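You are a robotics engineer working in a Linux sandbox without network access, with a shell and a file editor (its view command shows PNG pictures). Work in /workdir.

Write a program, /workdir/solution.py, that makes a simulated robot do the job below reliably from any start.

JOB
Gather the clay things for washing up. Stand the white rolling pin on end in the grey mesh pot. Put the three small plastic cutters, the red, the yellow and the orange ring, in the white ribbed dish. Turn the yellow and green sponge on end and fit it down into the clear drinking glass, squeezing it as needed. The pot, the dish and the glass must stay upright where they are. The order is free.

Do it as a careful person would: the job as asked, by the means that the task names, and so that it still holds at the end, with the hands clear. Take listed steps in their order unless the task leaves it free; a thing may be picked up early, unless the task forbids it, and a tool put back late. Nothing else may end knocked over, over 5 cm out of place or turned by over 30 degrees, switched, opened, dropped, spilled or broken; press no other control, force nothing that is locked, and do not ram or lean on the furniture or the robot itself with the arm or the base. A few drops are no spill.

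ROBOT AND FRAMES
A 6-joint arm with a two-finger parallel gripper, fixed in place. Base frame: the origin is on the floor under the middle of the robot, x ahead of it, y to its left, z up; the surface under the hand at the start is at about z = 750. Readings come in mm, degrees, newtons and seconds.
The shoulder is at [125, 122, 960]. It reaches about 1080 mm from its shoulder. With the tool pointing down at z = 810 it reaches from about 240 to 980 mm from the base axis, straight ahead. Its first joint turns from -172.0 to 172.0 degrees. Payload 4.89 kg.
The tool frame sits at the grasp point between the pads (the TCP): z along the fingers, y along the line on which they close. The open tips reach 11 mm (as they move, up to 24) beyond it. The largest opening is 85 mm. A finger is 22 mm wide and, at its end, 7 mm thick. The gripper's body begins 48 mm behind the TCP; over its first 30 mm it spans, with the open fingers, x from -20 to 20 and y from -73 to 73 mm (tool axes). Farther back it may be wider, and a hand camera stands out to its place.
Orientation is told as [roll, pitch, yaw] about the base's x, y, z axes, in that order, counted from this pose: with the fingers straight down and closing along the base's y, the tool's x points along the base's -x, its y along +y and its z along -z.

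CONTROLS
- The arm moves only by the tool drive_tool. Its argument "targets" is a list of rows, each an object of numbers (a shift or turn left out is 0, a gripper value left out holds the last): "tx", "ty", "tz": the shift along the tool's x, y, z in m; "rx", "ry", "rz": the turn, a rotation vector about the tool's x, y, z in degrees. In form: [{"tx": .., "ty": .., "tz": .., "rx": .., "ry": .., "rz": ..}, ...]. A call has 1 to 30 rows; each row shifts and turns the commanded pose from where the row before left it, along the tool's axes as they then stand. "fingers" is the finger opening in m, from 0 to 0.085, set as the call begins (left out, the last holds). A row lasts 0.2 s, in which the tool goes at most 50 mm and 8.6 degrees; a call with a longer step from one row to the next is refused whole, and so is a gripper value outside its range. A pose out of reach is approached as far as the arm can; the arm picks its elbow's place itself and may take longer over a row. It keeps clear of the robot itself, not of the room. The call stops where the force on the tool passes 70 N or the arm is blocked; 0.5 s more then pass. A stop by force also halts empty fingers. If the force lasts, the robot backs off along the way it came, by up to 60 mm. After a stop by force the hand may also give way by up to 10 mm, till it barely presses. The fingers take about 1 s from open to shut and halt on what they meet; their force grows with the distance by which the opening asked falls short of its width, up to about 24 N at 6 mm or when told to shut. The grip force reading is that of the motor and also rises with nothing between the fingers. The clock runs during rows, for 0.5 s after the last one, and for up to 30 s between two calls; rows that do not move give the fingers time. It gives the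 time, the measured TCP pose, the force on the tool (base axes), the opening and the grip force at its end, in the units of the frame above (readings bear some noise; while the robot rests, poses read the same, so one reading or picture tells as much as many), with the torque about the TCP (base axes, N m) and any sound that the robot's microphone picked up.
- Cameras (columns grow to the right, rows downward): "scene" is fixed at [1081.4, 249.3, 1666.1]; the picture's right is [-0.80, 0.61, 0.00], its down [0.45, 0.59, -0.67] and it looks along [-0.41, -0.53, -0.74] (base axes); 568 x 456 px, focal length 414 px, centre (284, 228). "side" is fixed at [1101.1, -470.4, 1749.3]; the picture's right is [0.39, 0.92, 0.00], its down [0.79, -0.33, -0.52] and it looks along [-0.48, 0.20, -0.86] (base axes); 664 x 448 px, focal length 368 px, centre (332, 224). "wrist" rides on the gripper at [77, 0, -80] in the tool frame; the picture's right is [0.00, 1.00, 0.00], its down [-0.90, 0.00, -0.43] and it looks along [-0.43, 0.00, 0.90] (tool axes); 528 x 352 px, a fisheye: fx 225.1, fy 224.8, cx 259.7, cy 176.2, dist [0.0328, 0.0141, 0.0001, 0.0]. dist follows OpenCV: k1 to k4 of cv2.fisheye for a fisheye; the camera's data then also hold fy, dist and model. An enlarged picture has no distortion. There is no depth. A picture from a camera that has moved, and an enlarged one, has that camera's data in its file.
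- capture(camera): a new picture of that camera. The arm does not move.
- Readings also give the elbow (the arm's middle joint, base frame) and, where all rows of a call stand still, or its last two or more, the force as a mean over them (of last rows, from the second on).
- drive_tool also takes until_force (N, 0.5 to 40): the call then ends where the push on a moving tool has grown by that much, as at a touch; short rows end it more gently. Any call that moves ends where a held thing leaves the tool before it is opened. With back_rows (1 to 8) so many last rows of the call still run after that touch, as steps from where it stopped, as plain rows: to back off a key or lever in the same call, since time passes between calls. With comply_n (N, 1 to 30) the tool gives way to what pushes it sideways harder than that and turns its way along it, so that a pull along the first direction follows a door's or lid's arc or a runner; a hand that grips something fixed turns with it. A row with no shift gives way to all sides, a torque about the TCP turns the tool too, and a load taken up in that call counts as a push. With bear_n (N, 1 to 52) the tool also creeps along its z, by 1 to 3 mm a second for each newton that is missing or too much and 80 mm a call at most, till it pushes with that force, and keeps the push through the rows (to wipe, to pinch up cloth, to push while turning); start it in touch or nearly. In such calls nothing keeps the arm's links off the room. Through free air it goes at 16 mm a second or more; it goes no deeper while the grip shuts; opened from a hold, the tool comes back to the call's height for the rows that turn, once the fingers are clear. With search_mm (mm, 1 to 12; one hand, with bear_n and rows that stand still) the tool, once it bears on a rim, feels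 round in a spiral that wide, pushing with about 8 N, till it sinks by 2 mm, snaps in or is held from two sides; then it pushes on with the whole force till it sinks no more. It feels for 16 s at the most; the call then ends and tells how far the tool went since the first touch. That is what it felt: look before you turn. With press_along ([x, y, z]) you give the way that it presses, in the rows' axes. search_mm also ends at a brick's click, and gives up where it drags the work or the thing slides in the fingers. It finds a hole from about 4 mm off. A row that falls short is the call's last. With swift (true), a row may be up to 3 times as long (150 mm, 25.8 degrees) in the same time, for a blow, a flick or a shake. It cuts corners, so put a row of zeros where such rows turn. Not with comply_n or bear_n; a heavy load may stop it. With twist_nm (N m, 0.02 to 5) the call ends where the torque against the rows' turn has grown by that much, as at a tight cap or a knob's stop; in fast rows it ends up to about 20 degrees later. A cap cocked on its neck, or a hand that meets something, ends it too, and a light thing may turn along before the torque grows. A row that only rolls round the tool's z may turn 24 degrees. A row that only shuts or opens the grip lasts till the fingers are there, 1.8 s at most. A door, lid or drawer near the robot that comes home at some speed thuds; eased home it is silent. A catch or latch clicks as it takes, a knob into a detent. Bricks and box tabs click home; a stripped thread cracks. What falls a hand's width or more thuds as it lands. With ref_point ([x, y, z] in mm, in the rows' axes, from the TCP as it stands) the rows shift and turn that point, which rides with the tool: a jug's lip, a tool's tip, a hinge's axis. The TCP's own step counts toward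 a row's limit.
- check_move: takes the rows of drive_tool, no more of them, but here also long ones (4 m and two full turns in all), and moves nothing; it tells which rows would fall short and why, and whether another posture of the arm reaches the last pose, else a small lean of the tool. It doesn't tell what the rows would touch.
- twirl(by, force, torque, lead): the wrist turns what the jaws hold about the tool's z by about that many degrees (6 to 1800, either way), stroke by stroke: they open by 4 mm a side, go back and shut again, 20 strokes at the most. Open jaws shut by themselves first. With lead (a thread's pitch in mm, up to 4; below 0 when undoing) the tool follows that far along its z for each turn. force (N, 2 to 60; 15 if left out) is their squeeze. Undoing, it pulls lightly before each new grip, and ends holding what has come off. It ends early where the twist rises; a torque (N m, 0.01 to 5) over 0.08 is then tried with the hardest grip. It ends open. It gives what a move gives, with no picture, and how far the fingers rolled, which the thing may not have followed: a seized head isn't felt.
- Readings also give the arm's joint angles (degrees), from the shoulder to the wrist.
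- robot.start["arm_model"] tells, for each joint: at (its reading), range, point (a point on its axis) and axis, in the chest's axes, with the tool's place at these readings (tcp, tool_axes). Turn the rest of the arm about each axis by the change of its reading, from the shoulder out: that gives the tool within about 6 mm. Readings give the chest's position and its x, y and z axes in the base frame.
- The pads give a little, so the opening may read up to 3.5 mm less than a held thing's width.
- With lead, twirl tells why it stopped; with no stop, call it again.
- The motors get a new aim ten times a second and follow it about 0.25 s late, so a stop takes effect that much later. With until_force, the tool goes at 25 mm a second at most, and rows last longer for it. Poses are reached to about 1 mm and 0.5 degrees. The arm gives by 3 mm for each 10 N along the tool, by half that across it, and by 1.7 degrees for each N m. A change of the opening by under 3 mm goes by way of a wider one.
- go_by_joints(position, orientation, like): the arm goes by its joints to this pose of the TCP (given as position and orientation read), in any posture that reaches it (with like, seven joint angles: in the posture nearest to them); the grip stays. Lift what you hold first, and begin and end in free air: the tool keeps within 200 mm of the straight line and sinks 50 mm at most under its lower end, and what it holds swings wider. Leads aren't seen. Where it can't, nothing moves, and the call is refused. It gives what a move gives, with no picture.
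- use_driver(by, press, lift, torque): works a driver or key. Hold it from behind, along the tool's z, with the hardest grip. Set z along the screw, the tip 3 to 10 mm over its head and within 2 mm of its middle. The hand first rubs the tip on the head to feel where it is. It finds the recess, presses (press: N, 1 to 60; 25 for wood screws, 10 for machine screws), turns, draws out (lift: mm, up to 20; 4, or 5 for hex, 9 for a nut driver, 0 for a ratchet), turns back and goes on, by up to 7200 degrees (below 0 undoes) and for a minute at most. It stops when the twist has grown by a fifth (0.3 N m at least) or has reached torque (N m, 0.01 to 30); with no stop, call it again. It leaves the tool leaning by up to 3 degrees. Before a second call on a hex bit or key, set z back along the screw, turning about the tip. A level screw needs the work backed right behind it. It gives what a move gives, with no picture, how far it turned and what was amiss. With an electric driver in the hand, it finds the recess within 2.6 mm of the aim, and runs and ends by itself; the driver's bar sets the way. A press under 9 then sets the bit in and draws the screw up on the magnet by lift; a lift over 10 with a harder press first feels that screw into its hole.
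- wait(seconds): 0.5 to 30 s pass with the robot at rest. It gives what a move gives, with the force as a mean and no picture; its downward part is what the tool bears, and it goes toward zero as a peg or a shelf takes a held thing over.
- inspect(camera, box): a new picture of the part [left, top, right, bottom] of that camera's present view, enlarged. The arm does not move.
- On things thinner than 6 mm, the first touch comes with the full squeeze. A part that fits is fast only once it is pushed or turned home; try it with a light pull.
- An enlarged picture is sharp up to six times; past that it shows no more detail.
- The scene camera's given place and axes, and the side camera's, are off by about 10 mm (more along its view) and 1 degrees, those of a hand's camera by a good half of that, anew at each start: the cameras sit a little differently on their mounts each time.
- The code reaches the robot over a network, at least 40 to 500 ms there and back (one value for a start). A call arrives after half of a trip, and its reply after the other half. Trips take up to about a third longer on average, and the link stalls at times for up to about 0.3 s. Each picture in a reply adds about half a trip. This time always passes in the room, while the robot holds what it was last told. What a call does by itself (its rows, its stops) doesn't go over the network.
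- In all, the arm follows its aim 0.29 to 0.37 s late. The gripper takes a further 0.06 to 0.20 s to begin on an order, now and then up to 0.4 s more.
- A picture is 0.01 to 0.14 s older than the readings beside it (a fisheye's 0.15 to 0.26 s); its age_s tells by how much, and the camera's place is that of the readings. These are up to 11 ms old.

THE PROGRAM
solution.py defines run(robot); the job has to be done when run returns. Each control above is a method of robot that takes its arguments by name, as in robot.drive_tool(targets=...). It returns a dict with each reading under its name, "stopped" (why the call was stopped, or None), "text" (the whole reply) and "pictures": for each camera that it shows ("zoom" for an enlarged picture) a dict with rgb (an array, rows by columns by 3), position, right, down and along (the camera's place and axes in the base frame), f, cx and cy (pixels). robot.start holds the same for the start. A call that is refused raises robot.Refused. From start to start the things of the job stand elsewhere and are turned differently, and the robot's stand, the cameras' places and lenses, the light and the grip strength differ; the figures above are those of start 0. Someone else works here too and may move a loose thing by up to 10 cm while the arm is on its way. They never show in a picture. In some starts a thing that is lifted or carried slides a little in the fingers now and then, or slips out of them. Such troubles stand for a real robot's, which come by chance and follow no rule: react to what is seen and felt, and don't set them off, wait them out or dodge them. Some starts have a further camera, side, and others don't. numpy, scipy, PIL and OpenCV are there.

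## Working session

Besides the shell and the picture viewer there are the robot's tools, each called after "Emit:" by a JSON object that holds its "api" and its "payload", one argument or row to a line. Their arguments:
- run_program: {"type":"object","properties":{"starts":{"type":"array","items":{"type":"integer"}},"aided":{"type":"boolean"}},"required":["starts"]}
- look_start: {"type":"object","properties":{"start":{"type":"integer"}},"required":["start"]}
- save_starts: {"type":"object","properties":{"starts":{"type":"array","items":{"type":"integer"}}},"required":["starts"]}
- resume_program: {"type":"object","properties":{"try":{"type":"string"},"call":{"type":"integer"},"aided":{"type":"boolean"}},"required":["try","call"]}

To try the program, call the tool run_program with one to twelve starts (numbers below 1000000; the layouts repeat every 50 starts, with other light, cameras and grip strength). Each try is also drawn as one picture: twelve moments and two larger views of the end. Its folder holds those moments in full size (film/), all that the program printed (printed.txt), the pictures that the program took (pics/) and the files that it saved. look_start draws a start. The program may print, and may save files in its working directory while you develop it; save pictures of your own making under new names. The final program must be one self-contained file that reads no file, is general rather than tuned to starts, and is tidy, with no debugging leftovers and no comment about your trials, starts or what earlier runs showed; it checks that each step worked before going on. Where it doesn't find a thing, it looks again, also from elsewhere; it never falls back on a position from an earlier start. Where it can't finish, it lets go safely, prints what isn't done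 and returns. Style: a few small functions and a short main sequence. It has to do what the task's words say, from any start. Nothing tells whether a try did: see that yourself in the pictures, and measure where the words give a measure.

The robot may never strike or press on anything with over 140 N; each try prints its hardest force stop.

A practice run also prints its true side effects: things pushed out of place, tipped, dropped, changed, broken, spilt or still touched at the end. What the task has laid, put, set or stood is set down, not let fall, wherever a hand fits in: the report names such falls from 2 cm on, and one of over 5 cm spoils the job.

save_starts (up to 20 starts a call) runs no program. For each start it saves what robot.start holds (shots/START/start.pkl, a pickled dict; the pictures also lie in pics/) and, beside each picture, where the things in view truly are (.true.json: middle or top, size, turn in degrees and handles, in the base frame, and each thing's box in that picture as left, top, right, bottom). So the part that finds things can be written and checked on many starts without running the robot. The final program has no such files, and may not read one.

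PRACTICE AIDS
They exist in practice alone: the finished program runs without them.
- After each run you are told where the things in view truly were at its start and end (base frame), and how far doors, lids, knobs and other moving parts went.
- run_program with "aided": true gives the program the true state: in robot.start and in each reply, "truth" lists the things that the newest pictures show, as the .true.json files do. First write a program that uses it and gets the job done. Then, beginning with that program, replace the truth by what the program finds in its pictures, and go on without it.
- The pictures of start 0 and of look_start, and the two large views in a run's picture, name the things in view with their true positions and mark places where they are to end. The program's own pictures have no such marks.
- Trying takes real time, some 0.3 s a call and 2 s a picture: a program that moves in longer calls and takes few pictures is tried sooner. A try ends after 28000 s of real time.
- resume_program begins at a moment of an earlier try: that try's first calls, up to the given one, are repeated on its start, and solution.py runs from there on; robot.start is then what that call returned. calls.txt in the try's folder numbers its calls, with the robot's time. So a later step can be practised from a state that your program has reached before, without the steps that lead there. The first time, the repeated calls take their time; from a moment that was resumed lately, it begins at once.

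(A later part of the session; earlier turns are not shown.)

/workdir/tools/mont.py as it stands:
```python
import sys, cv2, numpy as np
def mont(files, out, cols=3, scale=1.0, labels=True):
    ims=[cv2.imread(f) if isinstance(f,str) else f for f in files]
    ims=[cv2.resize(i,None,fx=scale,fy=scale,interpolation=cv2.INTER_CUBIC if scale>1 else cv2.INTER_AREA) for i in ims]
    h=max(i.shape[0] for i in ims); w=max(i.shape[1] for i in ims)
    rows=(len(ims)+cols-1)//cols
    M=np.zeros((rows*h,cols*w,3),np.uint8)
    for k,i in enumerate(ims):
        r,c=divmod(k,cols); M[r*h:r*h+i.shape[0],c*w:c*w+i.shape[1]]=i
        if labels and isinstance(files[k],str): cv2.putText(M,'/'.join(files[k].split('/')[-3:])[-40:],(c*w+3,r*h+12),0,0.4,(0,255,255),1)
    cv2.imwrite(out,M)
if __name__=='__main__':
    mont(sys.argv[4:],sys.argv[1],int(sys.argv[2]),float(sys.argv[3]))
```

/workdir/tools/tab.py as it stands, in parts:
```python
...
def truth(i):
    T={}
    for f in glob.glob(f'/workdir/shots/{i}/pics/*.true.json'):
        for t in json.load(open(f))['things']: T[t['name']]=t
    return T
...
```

```bash
cd /workdir; mkdir -p dev; cat > dev/core0.py <<'E'
import numpy as np, pickle, time, os, cv2
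from scipy.spatial.transform import Rotation as Rot
R0=np.diag([-1.,1,-1])
def rot_of(o): return Rot.from_euler('xyz',o,degrees=True).as_matrix()@R0
def V(*a): return np.array(a,float)
def unit(v): return v/np.linalg.norm(v)
def rows_to(p0,Ra,p1,Rb,step=45,turn=8):
    rv=Rot.from_matrix(Ra.T@Rb).as_rotvec()
    n=int(max(1,np.ceil(np.linalg.norm(p1-p0)/step),np.ceil(np.degrees(np.linalg.norm(rv))/turn)))
    rows=[];R=Ra;ps=[]
    for i in range(n):
        t=R.T@(p1-p0)/n/1000; r=np.degrees(rv)/n
        rows.append(dict(tx=t[0],ty=t[1],tz=t[2],rx=r[0],ry=r[1],rz=r[2]))
        R=R@Rot.from_rotvec(rv/n).as_matrix(); ps.append((p0+(p1-p0)*(i+1)/n,R))
    return rows,ps
class Arm:
    def __init__(s,robot):
        s.robot=robot; s.now=robot.start; s.p=V(*s.now['position']); s.R=rot_of(s.now['orientation']); s.shots=[]; s.T={}
        s.note(s.now)
    def note(s,r):
        for t in r.get('truth',[]): s.T[t['name']]=t
    def show(s,tag):
        n=s.now
        print(tag,'t',n['clock'],'pos',n['position'],'err',np.round(V(*n['position'])-s.p,1),'ori',n['orientation'],'F',n['ft_force'],'M',n['ft_torque'],'gap',n['finger_gap'],n['finger_force'],'q',np.round(n['joint angles']).astype(int).tolist(),n['stopped'] or '', n.get('sound',''))
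    def go(s,p,R=None,step=45,turn=8,pad=0,**k):
        R=s.R if R is None else R
        rows,ps=rows_to(s.p,s.R,V(*p),R,step,turn)
        rows+=[{}]*pad; ps+=[ps[-1]]*pad
        for i in range(0,len(rows),30):
            p0=s.p
            s.now=s.robot.drive_tool(targets=rows[i:i+30],**k)
            s.p,s.R=ps[min(i+30,len(ps))-1]
            if s.now['stopped']:
                d=s.p-p0
                if d@d>1e-6: s.p=p0+d*((V(*s.now['position'])-p0)@d)/(d@d)
                break
        s.note(s.now); s.show('go')
        return s.now['stopped']
    def grip(s,w):
        s.now=s.robot.drive_tool(targets=[{}],fingers=w/1000); s.note(s.now); s.show(f'grip {w}')
    def snap(s,cam='wrist',box=None):
        r=s.robot.capture(camera=cam) if box is None else s.robot.inspect(camera=cam,box=[int(b) for b in box])
        pic=list(r['pictures'].values())[0]; s.note(r)
        pic=dict(pic,cam=cam,tcp=V(*s.now['position']),tool=rot_of(s.now['orientation']),gap=s.now['finger_gap'],truth=r.get('truth'))
        s.shots.append(pic); return pic
    def zoom_at(s,cam,p,half):
        c=s.robot.start['pictures'][cam] if not hasattr(s,'cams') else s.cams[cam]
        d=V(*p)-c['position']; z=d@c['along']; u=c['cx']+c['f']*(d@c['right'])/z; v=c['cy']+c['f']*(d@c['down'])/z; h=c['f']*half/z
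        H,W=c['rgb'].shape[:2]
        box=[max(0,u-h),max(0,v-h),min(W,u+h),min(H,v+h)]
        if box[2]-box[0]<10 or box[3]-box[1]<10: return None
        return s.snap(cam,box)
    def save(s): pickle.dump(dict(shots=s.shots,T=s.T),open('shots.pkl','wb'))
E
cat > dev/e1.py <<'E'
def run(robot):
    a=Arm(robot)
    c=robot.start['pictures']['scene']; print({k:v for k,v in c.items() if k!='rgb'})
    P=V(330,-440,960)
    az=np.degrees(np.arctan2(*(P-c['position'])[1::-1]))
    a.go(P,rot_of([0,0,az]),pad=2)
    for w in (85,50,30,0):
        a.grip(w); a.zoom_at('scene',P+V(0,0,60),110)
    a.grip(30)
    a.go(P,rot_of([0,0,az-90]),pad=2); a.zoom_at('scene',P+V(0,0,60),110)
    a.go(P-V(0,0,80),pad=2); a.zoom_at('scene',P+V(0,0,60),230)
    a.go(P-V(0,0,80),rot_of([0,0,az]),pad=2); a.zoom_at('scene',P+V(0,0,60),230)
    a.grip(85)
    for p in [(450,-560,950),(450,-400,900),(600,-400,900),(800,-450,920),(800,-200,920),(600,-200,900),(750,-50,900),(500,0,900)]:
        a.go(p,R0,pad=2); a.snap()
    a.save()
    for t in a.T.values(): print({k:v for k,v in t.items() if k in('name','centre','size','yaw','foot_top_z','top_z')})
E
cat dev/core0.py dev/e1.py > solution.py
```

```text
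(no output)
```

Emit:
{"api": "run_program", "payload": {
  "starts": [5],
  "aided": true
}}

```text
start 5: the program ran to its end; ended at 42 s after 33 calls; force stops 0; side effects: none; picture: runs/005_start5/film.png
truly, at the start (base frame, mm): rolling pin middle [469.0, -659.0, 764.0], turned 41.0 degrees; tool pot middle [330.0, -660.0, 799.0], turned -90.0 degrees; red dot cutter middle [474.0, -493.0, 756.0], turned -90.0 degrees; sorting dish middle [896.0, -247.0, 773.0], turned 75.0 degrees; yellow dot cutter middle [481.0, -516.0, 756.0], turned -105.0 degrees; orange ring cutter middle [412.0, -543.0, 755.0], turned -78.0 degrees; sponge middle [946.0, -104.0, 766.0]; rinse glass middle [782.0, -210.0, 796.0], turned 10.0 degrees; black clay patty middle [346.0, -507.0, 753.0]; oval steel scraper middle [345.0, -551.0, 752.0], turned 8.0 degrees; daisy charm middle [321.0, -379.0, 758.0], turned -90.0 degrees; daisy charm middle [314.0, -362.0, 758.0], turned -90.0 degrees; daisy charm middle [305.0, -344.0, 758.0], turned -90.0 degrees; daisy charm middle [299.0, -327.0, 758.0], turned -90.0 degrees; two-flower charm middle [332.0, -364.0, 758.0], turned -150.0 degrees; daisy charm middle [322.0, -345.0, 758.0], turned -90.0 degrees
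truly, at the end (base frame, mm): rolling pin middle [469.0, -659.0, 764.0], turned 41.0 degrees; tool pot middle [330.0, -660.0, 799.0], turned -90.0 degrees; red dot cutter middle [474.0, -493.0, 756.0], turned -90.0 degrees; sorting dish middle [896.0, -247.0, 773.0], turned 75.0 degrees; yellow dot cutter middle [481.0, -516.0, 756.0], turned -105.0 degrees; orange ring cutter middle [412.0, -543.0, 755.0], turned -78.0 degrees; sponge middle [946.0, -104.0, 766.0]; rinse glass middle [782.0, -210.0, 796.0], turned 10.0 degrees; clay scale tare button middle [404.0, 80.0, 769.0], slid to -0.0 (shut 0.0, open 2.0); clay scale middle [490.0, 135.0, 759.0], turned -90.0 degrees; clear bead tray middle [476.0, -139.0, 753.0], turned -90.0 degrees; pink clay bead middle [468.0, -155.0, 753.0], turned 30.0 degrees; cream clay bead middle [443.0, -150.0, 753.0], turned -40.0 degrees; pink clay bead middle [454.0, -158.0, 753.0], turned -80.0 degrees; large white clay bead middle [480.0, -166.0, 753.0], turned -90.0 degrees; cream clay bead middle [467.0, -169.0, 753.0], turned -10.0 degrees
truly, parts that move: UV lamp start key slides from 0 (shut) to 2 (open) mm: -0 at the start, -0 to -0 on the way, -0 at the end; UV lamp drawer slides from 0 (shut) to 85 (open) mm: 0 at the start, 0 to 0 on the way, 0 at the end; clay scale tare button slides from 0 (shut) to 2 (open) mm: -0 at the start, -0 to -0 on the way, -0 at the end
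[32.0, 38.0, 4.0], 'yaw': 80.0, 'foot_top_z': [750.0, 754.0]}
{'name': 'oblong lilac clay lump', 'centre': [530.0, -372.0, 756.0], 'top_z': 764.0}
{'name': 'lid of the box for ear hooks', 'centre': [712.0, -438.0, 759.0], 'size': [53.0, 37.0, 6.0], 'yaw': -58.0, 'foot_top_z': [756.0, 762.0]}
{'name': 'empty box for ear hooks', 'centre': [712.0, -438.0, 755.0], 'size': [50.0, 34.0, 11.0], 'yaw': -58.0, 'foot_top_z': [750.0, 761.0]}
{'name': 'resin jar', 'centre': [665.0, -500.0, 776.0], 'size': [54.0, 54.0, 53.0], 'yaw': -98.0, 'foot_top_z': [750.0, 803.0]}
{'name': 'UV lamp start key', 'centre': [725.0, -635.0, 824.0]}
{'name': 'UV lamp drawer', 'centre': [760.0, -624.0, 768.0]}
{'name': 'UV curing lamp', 'centre': [760.0, -650.0, 786.0], 'size': [140.0, 110.0, 72.0], 'yaw': -180.0, 'foot_top_z': [750.0, 822.0]}
{'name': 'baked white round', 'centre': [616.0, -188.0, 751.0], 'size': [19.0, 19.0, 3.0], 'yaw': -90.0, 'foot_top_z': [750.0, 753.0]}
{'name': 'yellow clay lump', 'centre': [666.0, -265.0, 757.0], 'top_z': 764.0}
{'name': 'bead jar lid', 'centre': [800.0, 2.0, 816.0], 'size': [54.0, 54.0, 11.0], 'yaw': -98.0, 'foot_top_z': [810.0, 821.0]}
{'name': 'bead jar', 'centre': [800.0, 2.0, 784.0], 'size': [60.0, 60.0, 68.0], 'yaw': -98.0, 'foot_top_z': [750.0, 818.0]}
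{'name': 'black clay bar', 'centre': [576.0, -260.0, 758.0], 'top_z': 765.0}
{'name': 'small clear tub', 'centre': [521.0, -245.0, 758.0], 'size': [47.0, 43.0, 16.0], 'yaw': -125.0, 'foot_top_z': [750.0, 766.0]}
{'name': 'findings jar lid', 'centre': [755.0, 58.0, 801.0], 'size': [48.0, 48.0, 11.0], 'yaw': -98.0, 'foot_top_z': [795.0, 806.0]}
{'name': 'findings jar', 'centre': [755.0, 58.0, 776.0], 'size': [54.0, 54.0, 53.0], 'yaw': -98.0, 'foot_top_z': [750.0, 803.0]}
{'name': 'clay scale tare button', 'centre': [404.0, 80.0, 769.0]}
{'name': 'clay scale', 'centre': [490.0, 135.0, 759.0], 'size': [170.0, 220.0, 18.0], 'yaw': -90.0, 'foot_top_z': [750.0, 768.0]}
{'name': 'clear bead tray', 'centre': [476.0, -139.0, 753.0], 'size': [100.0, 115.0, 7.0], 'yaw': -90.0, 'foot_top_z': [750.0, 757.0]}
{'name': 'pink clay bead', 'centre': [454.0, -158.0, 753.0], 'size': [13.0, 10.0, 4.0], 'yaw': -80.0, 'foot_top_z': [751.0, 755.0]}
{'name': 'cream clay bead', 'centre': [467.0, -169.0, 753.0], 'size': [13.0, 11.0, 4.0], 'yaw': -10.0, 'foot_top_z': [751.0, 755.0]}
{'name': 'large white clay bead', 'centre': [480.0, -166.0, 753.0], 'size': [13.0, 10.0, 4.0], 'yaw': -90.0, 'foot_top_z': [751.0, 755.0]}
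```

```bash
cd /workdir; grep '^go' runs/005_start5/printed.txt | cut -c1-90; ls runs/005_start5/pics | grep png | tr '\n' ' '
cat > scratch/grip.py <<'E'
import pickle,numpy as np,cv2,sys
sys.path.insert(0,'tools'); from mont import mont
D=pickle.load(open('runs/005_start5/shots.pkl','rb'))
ims=[]
for k,p in enumerate(D['shots'][:7]):
    R=p['tool']; ax=1 if abs(R[:,1]@p['along'])<0.5 else 0
    half=110 if k<5 else 260; sc=2.6 if k<5 else 1.1
    u=np.arange(-half,half,1/sc); v=np.arange(-2*half+40,40,1/sc)+(0 if k<5 else 0)
    U,W=np.meshgrid(u,v)
    P=p['tcp']+U[...,None]*R[:,ax]+W[...,None]*R[:,2]
    d=P-p['position']; z=d@p['along']
    im=cv2.remap(p['rgb'][...,::-1].copy(),(p['cx']+p['f']*(d@p['right'])/z).astype('f4'),(p['cy']+p['f']*(d@p['down'])/z).astype('f4'),cv2.INTER_CUBIC)
    im=(255*(im/255.)**0.6).astype('u1')
    st=20 if k<5 else 50
    for g in range(-500,500,st):
        x=int((g-u[0])*sc); y=int((g-v[0])*sc)
        o=im.copy(); cv2.line(o,(x,0),(x,2000),(0,255,255),1); cv2.line(o,(0,y),(2000,y),(0,255,255),1); im=cv2.addWeighted(im,0.7,o,0.3,0)
        cv2.putText(im,str(g),(x,10),0,0.35,(0,0,255)); cv2.putText(im,str(g),(0,y),0,0.35,(0,0,255))
    ims.append(im)
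mont([ims[i] for i in (0,2,3,4,5,6)],'scratch/m.png',3,1)
E
python3 scratch/grip.py
```

```text
go t 2.4 pos [329.4, -437.4, 958.3] err [-0.6  2.6 -1.7] ori [0.1, 0.2, 7.8] F [-0.1, -0.2
go t 14.4 pos [329.9, -440.3, 959.4] err [-0.1 -0.3 -0.6] ori [0.1, 0.2, -82.1] F [0.6, 0.
go t 16.3 pos [329.9, -440.3, 881.7] err [-0.1 -0.3  1.7] ori [0.1, 0.2, -82.1] F [0.0, 0.
go t 20.2 pos [330.0, -439.9, 879.4] err [ 0.   0.1 -0.6] ori [0.2, 0.2, 7.6] F [-0.1, 0.2
go t 24.5 pos [450.0, -560.4, 949.5] err [ 0.  -0.4 -0.5] ori [0.0, 0.1, 0.3] F [1.5, -0.3
go t 26.8 pos [449.2, -399.6, 899.3] err [-0.8  0.4 -0.7] ori [-0.1, 0.1, 0.3] F [-0.2, -0
go t 29.1 pos [600.7, -398.7, 898.7] err [ 0.7  1.3 -1.3] ori [-0.1, 0.1, 0.3] F [0.0, 0.2
go t 31.6 pos [800.7, -449.7, 917.2] err [ 0.7  0.3 -2.8] ori [0.0, 0.2, 0.3] F [0.5, -0.5
go t 34.3 pos [801.1, -198.3, 921.0] err [1.1 1.7 1. ] ori [-0.1, 0.1, 0.3] F [-0.7, -1.0,
go t 36.8 pos [598.9, -200.8, 900.7] err [-1.1 -0.8  0.7] ori [-0.1, 0.1, 0.3] F [0.9, -0.
go t 39.3 pos [749.3, -48.0, 899.2] err [-0.7  2.  -0.8] ori [-0.1, 0.2, 0.3] F [0.3, 0.4,
go t 42.0 pos [499.6, 0.2, 896.0] err [-0.4  0.2 -4. ] ori [-0.1, 0.1, 0.3] F [0.0, -0.6, 
000_scene.png 000_side.png 000_wrist.png 003_zoom.png 006_zoom.png 008_zoom.png 010_zoom.png 014_zoom.png 017_zoom.png 019_zoom.png 023_wrist.png 025_wrist.png 028_wrist.png 030_wrist.png 033_wrist.png 035_wrist.png 037_wrist.png 040_wrist.png 
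```

View /workdir/scratch/m.png

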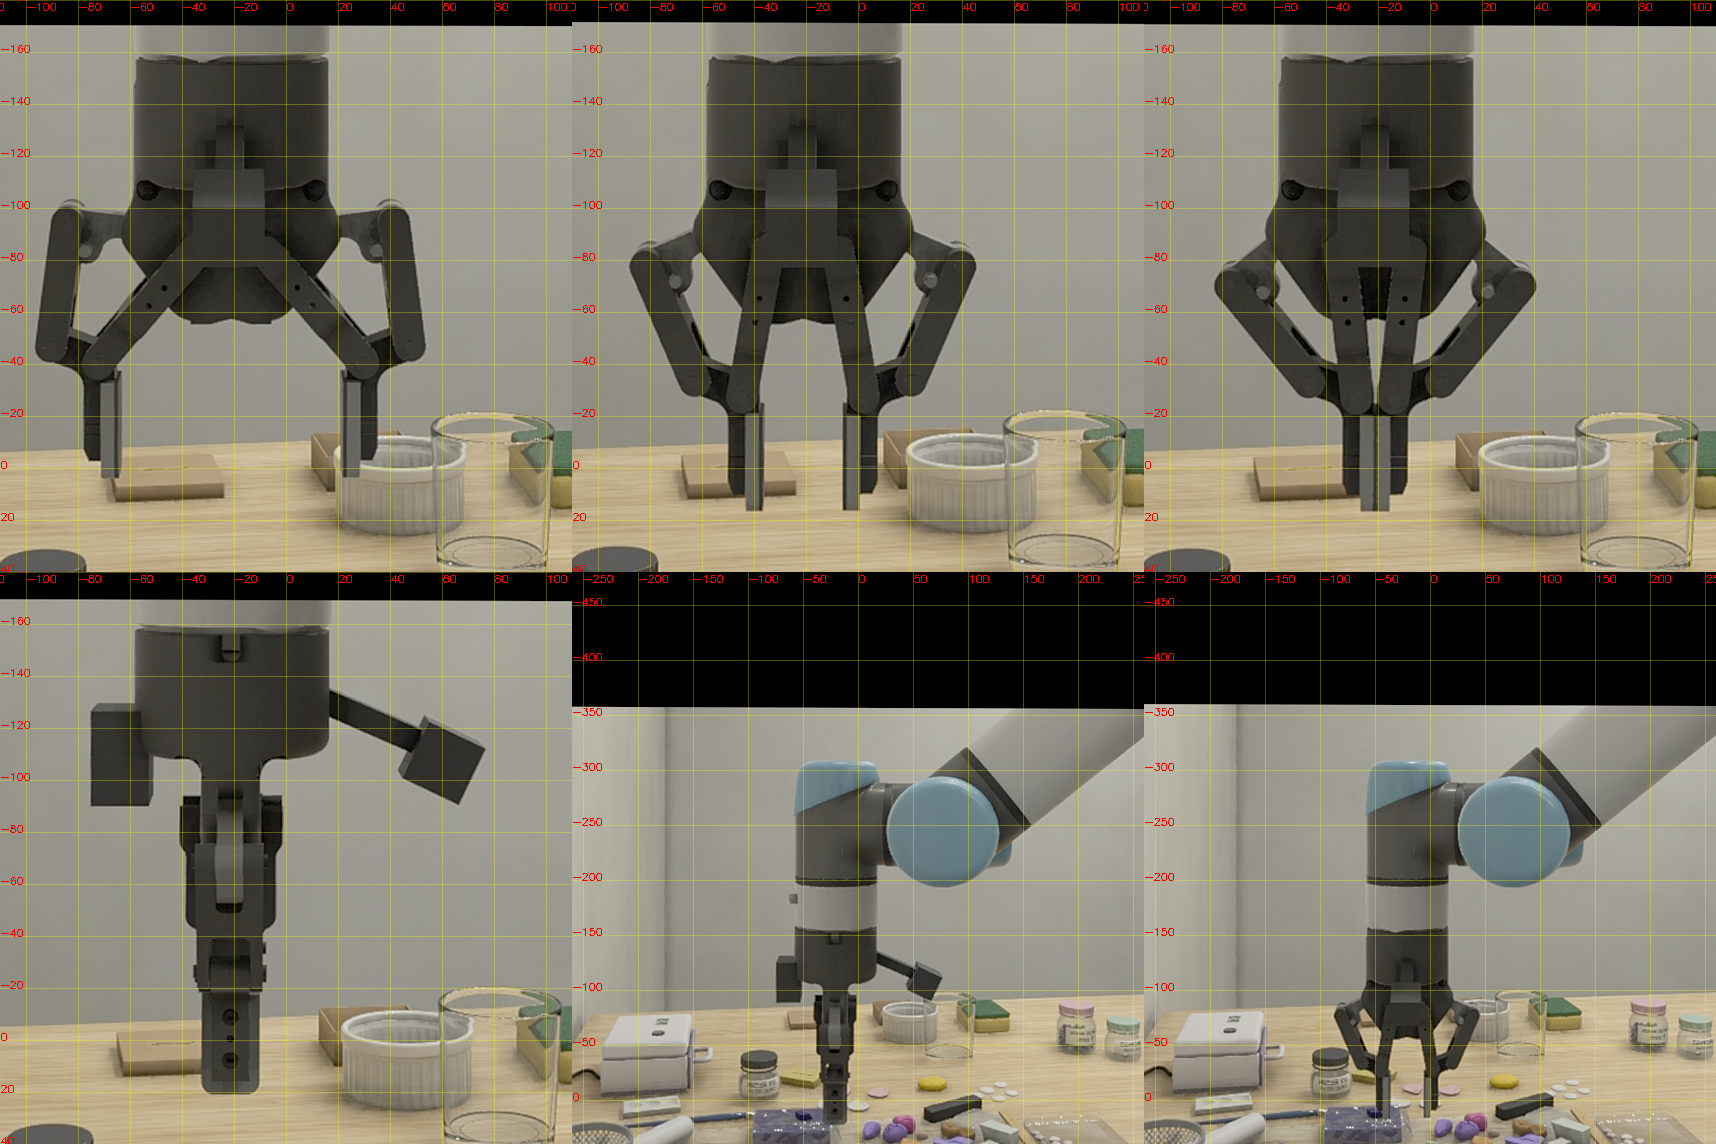

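```bash
cd /workdir; cat > tools/geo.py <<'E'
import numpy as np, cv2
def project(p,P):
    d=P-p['position']; x=d@p['right']; y=d@p['down']; z=d@p['along']
    if p.get('model')=='fisheye':
        r=np.hypot(x,y)+1e-9; t=np.arctan2(r,z); k=p['dist']; td=t*(1+k[0]*t**2+k[1]*t**4+k[2]*t**6+k[3]*t**8)
        u=p['cx']+p['f']*td*x/r; v=p['cy']+p['fy']*td*y/r; return u,v
    z=np.maximum(z,1e-3)
    return p['cx']+p['f']*x/z,p['cy']+p['f']*y/z
def ortho(p,x0,x1,y0,y1,z=750,res=1.):
    X,Y=np.meshgrid(np.arange(x0,x1,res),np.arange(y0,y1,res),indexing='ij')
    u,v=project(p,np.stack([X,Y,0*X+z],-1))
    return cv2.remap(p['rgb'],u.astype('f4'),v.astype('f4'),cv2.INTER_LINEAR)
E
cat > scratch/lay.py <<'E'
import sys,pickle,numpy as np,cv2
sys.path.insert(0,'tools'); from geo import *; from tab import truth
s=pickle.load(open('shots/0/start.pkl','rb'))
x0,x1,y0,y1=150,1200,-700,700
im=ortho(s['pictures']['side'],x0,x1,y0,y1)[...,::-1].copy()
col={'tool pot':(255,0,0),'orange ring cutter':(0,100,255),'sorting dish':(255,255,255),'rinse glass':(255,255,0),'sponge':(0,160,0)}
for i in range(30):
    T=truth(i); off=np.array(T['rolling pin']['centre'])-[469,-459,764]
    for n,c in col.items():
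        if n not in T: continue
        p=np.array(T[n]['centre'])-off; q=(int(p[1]-y0),int(p[0]-x0))
        if n=='sponge': cv2.polylines(im,[(np.array(T[n]['corners'])-off-[x0,y0,0])[:,[1,0]].astype('i4')],True,c)
        else: cv2.circle(im,q,int(T[n]['size'][0]/2),c,1)
        cv2.putText(im,str(i),(q[0]-6,q[1]+4),0,0.35,c)
for g in range(-700,1300,100):
    cv2.putText(im,str(g),(g-y0,12),0,0.4,(0,0,255)); cv2.putText(im,str(g),(0,g-x0),0,0.4,(0,0,255))
cv2.imwrite('scratch/m.png',im)
E
python3 scratch/lay.py; tail -n +18 runs/005_start5/printed.txt | grep name | sed "s/'//g; s/\.0//g; s/name: //; s/foot_top_z/z/" | grep -v -E "charm|bead,|round" | cut -c1-120
```

```text
{rolling pin, centre: [469, -659, 764], size: [225, 28, 28], yaw: 41, z: [750, 778]}
{tool pot, centre: [330, -660, 799], size: [80, 80, 98], yaw: -90, z: [750, 848]}
{red dot cutter, centre: [474, -493, 756], size: [18, 13, 13], yaw: -90, z: [750, 763]}
{sorting dish, centre: [896, -247, 773], size: [90, 88, 46], yaw: 75, z: [750, 796]}
{yellow dot cutter, centre: [481, -516, 756], size: [13, 16, 13], yaw: -105, z: [750, 763]}
{orange ring cutter, centre: [412, -543, 755], size: [18, 17, 10], yaw: -78, z: [750, 759]}
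{sponge, centre: [946, -104, 766], top_z: 782}
{rinse glass, centre: [782, -210, 796], size: [80, 78, 92], yaw: 10, z: [750, 842]}
{black clay patty, centre: [346, -507, 753], top_z: 756}
{oval steel scraper, centre: [345, -551, 752], size: [92, 39, 4], yaw: 8, z: [750, 754]}
{baking tile, centre: [364, -361, 753], size: [208, 175, 6], yaw: -90, z: [750, 756]}
{dark purple clay offcut, centre: [536, -453, 775], top_z: 779}
{wrapped purple clay block, centre: [542, -461, 760], size: [97, 66, 21], yaw: -86, z: [750, 771]}
{ball stylus, centre: [470, -703, 755], size: [128, 9, 9], yaw: 41, z: [750, 759]}
{resin brush, centre: [595, -570, 755], size: [225, 9, 10], yaw: 88, z: [750, 760]}
{needle tool, centre: [506, -704, 754], size: [133, 8, 8], yaw: 25, z: [750, 758]}
{white clay offcut, centre: [490, -391, 754], top_z: 758}
{ochre clay lump, centre: [471, -339, 758], top_z: 767}
{white clay strip, centre: [487, -363, 752], top_z: 754}
{plain black clay disc, centre: [406, -331, 758], top_z: 759}
{crumpled violet clay lump, centre: [514, -348, 758], top_z: 767}
{white baked pendant, centre: [617, -375, 752], size: [32, 38, 4], yaw: -80, z: [750, 754]}
{resin jar lid, centre: [665, -500, 801], size: [48, 48, 11], yaw: -98, z: [795, 806]}
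{pink baked pendant, centre: [663, -390, 752], size: [32, 38, 4], yaw: 80, z: [750, 754]}
{oblong lilac clay lump, centre: [530, -372, 756], top_z: 764}
{lid of the box for ear hooks, centre: [712, -438, 759], size: [53, 37, 6], yaw: -58, z: [756, 762]}
{empty box for ear hooks, centre: [712, -438, 755], size: [50, 34, 11], yaw: -58, z: [750, 761]}
{resin jar, centre: [665, -500, 776], size: [54, 54, 53], yaw: -98, z: [750, 803]}
{UV lamp start key, centre: [725, -635, 824]}
{UV lamp drawer, centre: [760, -624, 768]}
{UV curing lamp, centre: [760, -650, 786], size: [140, 110, 72], yaw: -180, z: [750, 822]}
{yellow clay lump, centre: [666, -265, 757], top_z: 764}
{bead jar lid, centre: [800, 2, 816], size: [54, 54, 11], yaw: -98, z: [810, 821]}
{bead jar, centre: [800, 2, 784], size: [60, 60, 68], yaw: -98, z: [750, 818]}
{black clay bar, centre: [576, -260, 758], top_z: 765}
{small clear tub, centre: [521, -245, 758], size: [47, 43, 16], yaw: -125, z: [750, 766]}
{findings jar lid, centre: [755, 58, 801], size: [48, 48, 11], yaw: -98, z: [795, 806]}
{findings jar, centre: [755, 58, 776], size: [54, 54, 53], yaw: -98, z: [750, 803]}
{clay scale tare button, centre: [404, 80, 769]}
{clay scale, centre: [490, 135, 759], size: [170, 220, 18], yaw: -90, z: [750, 768]}
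{clear bead tray, centre: [476, -139, 753], size: [100, 115, 7], yaw: -90, z: [750, 757]}
```

View /workdir/scratch/m.png

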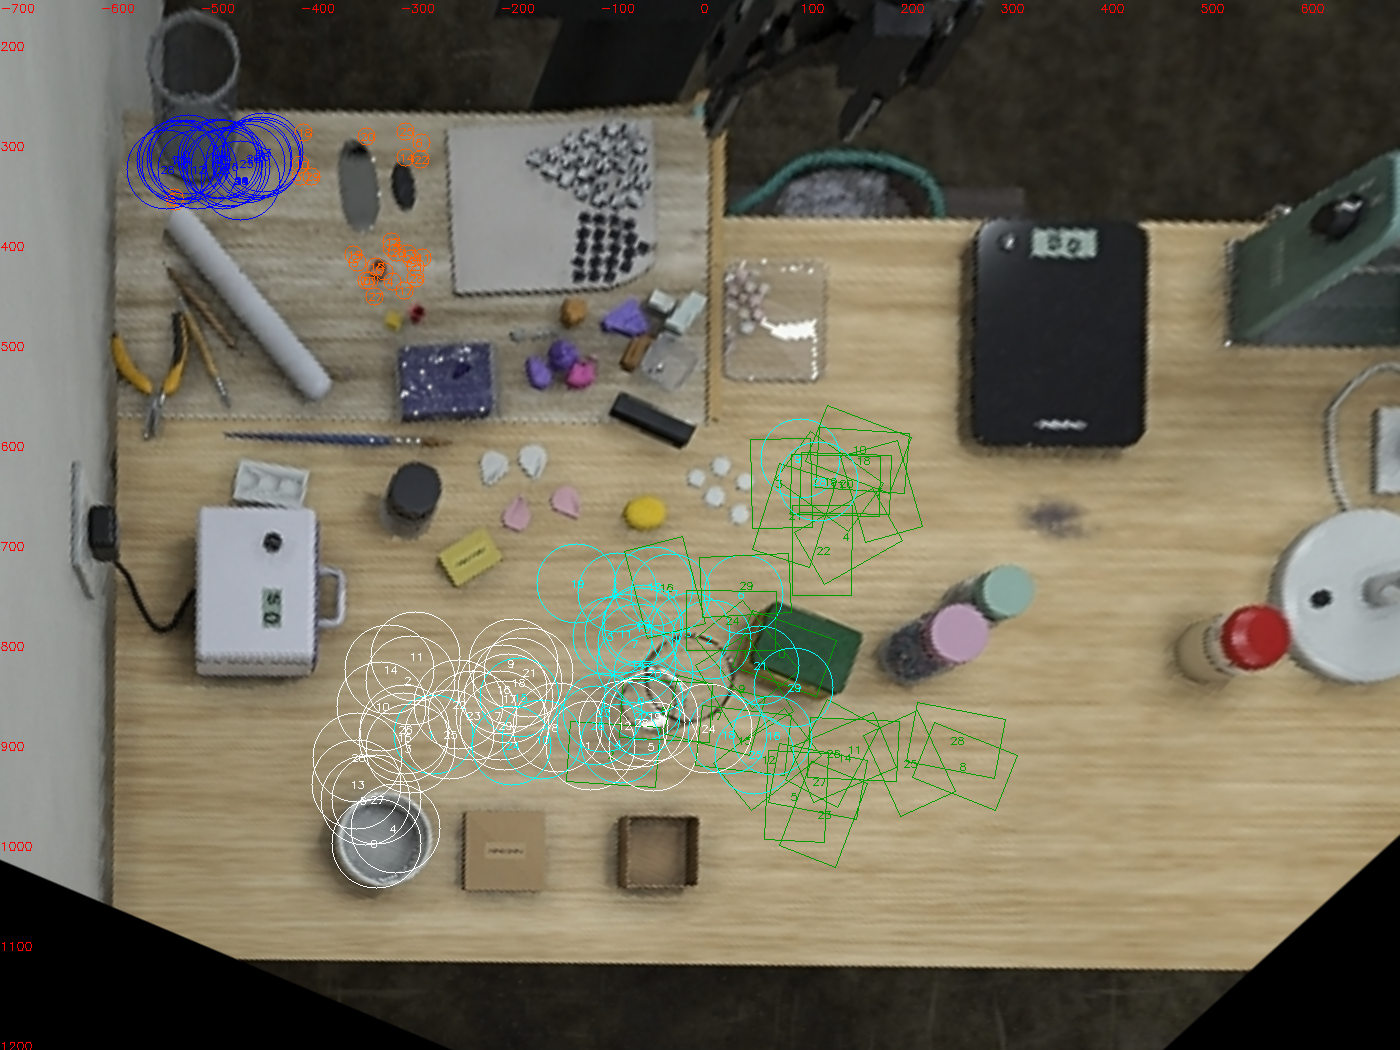

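```bash
cd /workdir; cat > dev/kin0.py <<'E'
Z=V(0,0,1)
BASE=V(60,0,960); UP,FORE,D4,D5,D6=425.,392.,134.,100.,242.
def ik(p,R):
    z=R[:,2]; w2=p-D6*z-BASE
    q1=np.arctan2(w2[1],w2[0])-np.arcsin(D4/np.hypot(*w2[:2]))
    r=V(np.cos(q1),np.sin(q1),0); n=np.cross(Z,r)
    a=unit(np.cross(z,n)); w1=w2-D5*a
    u,v=w1@r,w1[2]; c=(u*u+v*v-UP**2-FORE**2)/(2*UP*FORE)
    q3=np.arccos(c) if abs(c)<1 else np.nan
    q2=np.arctan2(u,v)-np.arctan2(FORE*np.sin(q3),UP+FORE*np.cos(q3))
    return np.degrees([q1,q2,q3,q2+q3+np.arctan2(a[2],a@r),np.arccos(z@n),np.arctan2(np.cross(-a,R[:,0])@z,-a@R[:,0])])
def fk(q):
    q1,q2,q3,q4,q5,q6=np.radians(q)
    r=V(np.cos(q1),np.sin(q1),0); n=np.cross(Z,r); ph=q2+q3-q4
    a=r*np.cos(ph)-Z*np.sin(ph); z=n*np.cos(q5)+np.cross(n,a)*np.sin(q5)
    x=-a*np.cos(q6)-np.cross(z,a)*np.sin(q6)
    p=BASE+D4*n+UP*(r*np.sin(q2)+Z*np.cos(q2))+FORE*(r*np.sin(q2+q3)+Z*np.cos(q2+q3))+D5*a+D6*z
    return p,np.column_stack([x,np.cross(z,x),z])
def frame(az,tilt,s=1):
    az,tilt=np.radians([az,tilt]); h=V(np.cos(az),np.sin(az),0)
    z=h*np.sin(tilt)-Z*np.cos(tilt); x=s*(h*np.cos(tilt)+Z*np.sin(tilt))
    return np.column_stack([x,np.cross(z,x),z])
def tip(w): return 24.1-55+np.sqrt(55**2-(w/2-7)**2)
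def swing(a,p,R,step=40,turn=7,**k):
    q0,q1=ik(a.p,a.R),ik(V(*p),R); print('swing',q0.round(),q1.round())
    n=1
    while True:
        ps=[fk(q0+(q1-q0)*i/n) for i in range(n+1)]
        rows=[]
        for (pa,Ra),(pb,Rb) in zip(ps,ps[1:]): rows+=rows_to(pa,Ra,pb,Rb,step,turn)[0]
        if len(rows)==n: break
        n+=1
    for i in range(0,n,30):
        a.now=a.robot.drive_tool(targets=rows[i:i+30],**k); a.show('swing')
        if a.now['stopped']: raise Exception('stopped')
    a.p,a.R=ps[-1]; a.note(a.now)
E
cat > dev/e2.py <<'E'
def run(robot):
    a=Arm(robot); T=a.T
    print(ik(a.p,a.R),a.now['joint angles'],fk(ik(a.p,a.R)))
    a.go((600,-100,1050),R0); a.snap()
    sp=V(*T['sponge']['centre']); gl=V(*T['rinse glass']['centre']); pin=V(*T['rolling pin']['centre']); pot=V(*T['tool pot']['centre'])
    def film(p,h=130):
        a.zoom_at('scene',p,h); a.zoom_at('side',p,h)
    # sponge
    az=-91; L=V(np.cos(np.radians(az)),np.sin(np.radians(az)),0)
    R=frame(az,45); g=sp-22*L; g[2]=750+3+(tip(30)+11)*0.707
    swing(a,g+100*Z,R); a.snap()
    a.go(g,step=15,until_force=6); film(sp)
    a.grip(40); film(sp); a.snap()
    a.go(g+40*Z,step=10); a.grip(30); a.go(g+180*Z,step=25); film(a.p); a.snap()
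    R=frame(-20,45,-1); top=V(gl[0],gl[1],842+67+40)
    swing(a,top,R); film(gl+60*Z); a.snap(); print(T['sponge'])
    a.save()
E
cat dev/core0.py dev/kin0.py dev/e2.py > solution.py
```

```text
(no output)
```

Emit:
{"api": "run_program", "payload": {
  "starts": [13],
  "aided": true
}}

```text
start 13: the program ran to its end; ended at 25 s after 21 calls; force stops 0; side effects: sponge is still touched; picture: runs/006_start13/film.png
truly, at the start (base frame, mm): rolling pin middle [519.0, -459.0, 764.0], turned 41.0 degrees; tool pot middle [352.0, -437.0, 799.0], turned -4.0 degrees; red dot cutter middle [524.0, -293.0, 756.0], turned -90.0 degrees; sorting dish middle [984.0, -344.0, 773.0], turned -125.0 degrees; yellow dot cutter middle [531.0, -316.0, 756.0], turned -105.0 degrees; orange ring cutter middle [453.0, -293.0, 755.0], turned -93.0 degrees; sponge middle [685.0, 135.0, 766.0]; rinse glass middle [827.0, -59.0, 796.0], turned 164.0 degrees; black clay patty middle [396.0, -307.0, 753.0]; oval steel scraper middle [395.0, -351.0, 752.0], turned 8.0 degrees; daisy charm middle [371.0, -179.0, 758.0], turned -90.0 degrees; dark purple clay offcut middle [586.0, -253.0, 775.0]; two-flower charm middle [382.0, -164.0, 758.0], turned -150.0 degrees; daisy charm middle [364.0, -162.0, 758.0], turned -90.0 degrees; baking tile middle [414.0, -161.0, 753.0], turned -90.0 degrees; two-flower charm middle [390.0, -148.0, 758.0], turned -60.0 degrees
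truly, at the end (base frame, mm): rolling pin middle [519.0, -459.0, 764.0], turned 41.0 degrees; tool pot middle [352.0, -437.0, 799.0], turned -4.0 degrees; red dot cutter middle [524.0, -293.0, 756.0], turned -90.0 degrees; sorting dish middle [984.0, -344.0, 773.0], turned -125.0 degrees; yellow dot cutter middle [531.0, -316.0, 756.0], turned -105.0 degrees; orange ring cutter middle [453.0, -293.0, 755.0], turned -93.0 degrees; sponge middle [846.0, -66.0, 924.0]; rinse glass middle [827.0, -59.0, 796.0], turned 164.0 degrees; yellow clay lump middle [716.0, -65.0, 757.0]; baked white round middle [713.0, 31.0, 751.0], turned -90.0 degrees; baked white round middle [696.0, 6.0, 751.0], turned -90.0 degrees; pink baked pendant middle [707.0, -139.0, 752.0], turned -50.0 degrees; baked white round middle [678.0, -12.0, 751.0], turned -90.0 degrees; pink baked pendant middle [713.0, -190.0, 752.0], turned 80.0 degrees; baked white round middle [681.0, 36.0, 751.0], turned -90.0 degrees; baked white round middle [666.0, 12.0, 751.0], turned -90.0 degrees
[-60.8070076   -3.42554262  96.45846802  93.0329254   90.
 -60.8070076 ] [-60.8, -3.4, 0.0, 96.4, 93.0, 90.0, -60.8] (array([ 404.3, -341.5, 1121.5]), array([[-1.00000000e+00, -1.59649192e-33,  5.34547146e-17],
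       [ 0.00000000e+00,  1.00000000e+00,  2.98662509e-17],
       [-5.34547146e-17,  2.98662509e-17, -1.00000000e+00]]))
go t 2.5 pos [601.4, -99.9, 1048.6] err [ 1.4  0.1 -1.4] ori [0.0, 0.1, 0.0] F [1.4, -0.3, 0.5] M [-0.02, 0.01, -0.04] gap 85.3 0.1 q [-24, 7, 0, 96, 103, 90, -24]  
swing [-25.   7.  96. 103.  90. -25.] [ 17.  39.  83. 106. 132. -66.]
swing t 6.4 pos [685.2, 157.7, 877.1] err [  85.2  257.7 -172.9] ori [0.2, 45.1, 89.1] F [-0.9, 0.0, -0.4] M [-0.01, -0.02, 0.01] gap 85.3 0.1 q [17, 40, 0, 83, 105, 132, -66]  
go t 11.2 pos [685.2, 156.9, 777.6] err [-0.2 -0.1  0.2] ori [0.1, 45.0, 89.0] F [-0.6, -0.6, 0.5] M [0.03, 0.0, 0.02] gap 85.3 0.1 q [17, 48, 0, 85, 116, 132, -66]  
grip 40 t 13.7 pos [685.4, 157.2, 779.5] err [0.  0.2 2.1] ori [-0.1, 45.0, 88.9] F [-0.4, 1.4, 4.1] M [0.01, 0.04, -0.02] gap 41.2 7.6 q [17, 48, 0, 85, 116, 132, -66]  
go t 15.7 pos [685.9, 157.8, 818.6] err [0.5 0.8 1.2] ori [0.0, 44.9, 88.9] F [0.2, 0.4, 0.0] M [-0.01, 0.02, 0.0] gap 41.0 6.7 q [17, 44, 0, 85, 112, 132, -66]  
grip 30 t 17.8 pos [685.9, 157.8, 818.4] err [0.5 0.8 1. ] ori [0.0, 45.0, 89.0] F [0.1, -0.1, -0.5] M [0.02, 0.01, 0.01] gap 30.1 9.7 q [17, 44, 0, 85, 112, 132, -66]  
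go t 19.7 pos [685.6, 156.5, 957.9] err [ 0.2 -0.5  0.5] ori [0.0, 44.9, 89.0] F [0.0, -0.1, 0.1] M [-0.01, -0.03, -0.02] gap 30.1 9.8 q [17, 34, 0, 79, 96, 132, -66]  
swing [ 17.  34.  79.  96. 132. -66.] [-13.  33. 100. 178.  95.   5.]
swing t 25.1 pos [827.4, -58.8, 950.6] err [ 142.  -215.8   -6.8] ori [0.0, -45.1, -20.1] F [0.0, 0.2, 1.1] M [0.03, 0.02, 0.0] gap 30.1 9.7 q [-13, 33, 0, 100, 178, 95, 5]  
{'name': 'sponge', 'centre': [846.0, -66.0, 924.0], 'corners': [[870.0, -39.0, 894.0], [842.0, -31.0, 893.0], [821.0, -88.0, 890.0], [847.0, -101.0, 891.0]], 'top_z': 974.0}
```

```bash
cd /workdir; d=$(ls -d runs/* | tail -1); python3 tools/mont.py scratch/m.png 4 0.75 $(ls $d/pics/*.png | tail -n +5)
```

```text
(no output)
```

View /workdir/scratch/m.png

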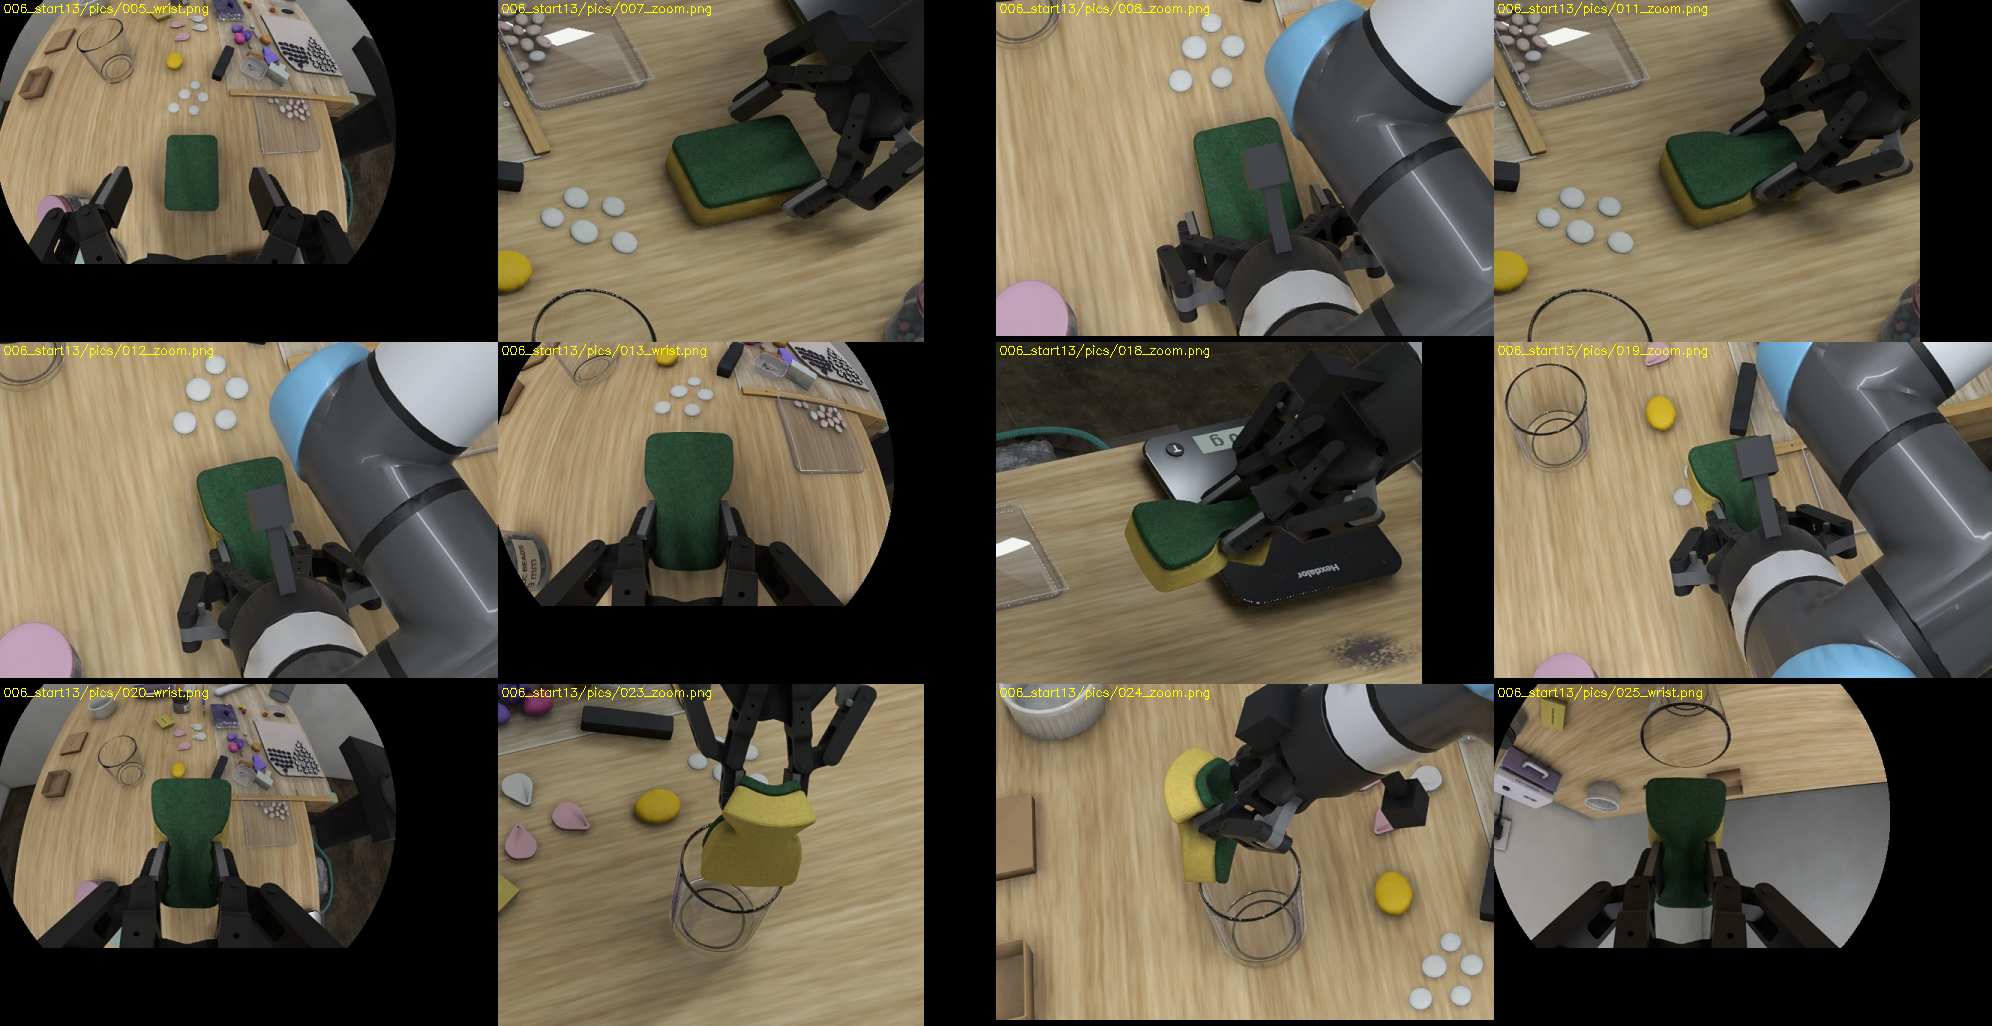

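```bash
cd /workdir; tail -3 runs/006_start13/calls.txt; cat > dev/e3.py <<'E'
def run(robot):
    a=Arm(robot); T=a.T
    a.cams=pickle.load(open('/workdir/shots/13/start.pkl','rb'))['pictures']
    gl=V(827,-59,796)
    def film(p=gl+40*Z,h=90):
        a.zoom_at('scene',p,h); a.zoom_at('side',p,h); print(T.get('sponge'),T.get('rinse glass'))
    p=a.p+V(-18,6,0)
    a.go(p+V(0,0,-30),step=15); a.snap()
    a.go(V(p[0],p[1],872),step=6,until_force=5); film(); a.snap()
    a.grip(70); film()
    a.go(a.p-60*a.R[:,2]+30*Z,step=15); film()
    a.grip(0); R=frame(-20,0,-1)
    a.go(V(gl[0],gl[1],960),R,step=20); a.snap()
    for f in (3,4,5,6):
        a.go(V(gl[0],gl[1],850),step=5,until_force=f); film()
    a.go(V(gl[0],gl[1],960),R,step=20); film(); a.snap()
    a.save()
E
cat dev/core0.py dev/kin0.py dev/e3.py > solution.py
```

```text
19 25.2 s inspect
20 25.3 s inspect
21 25.4 s capture
```

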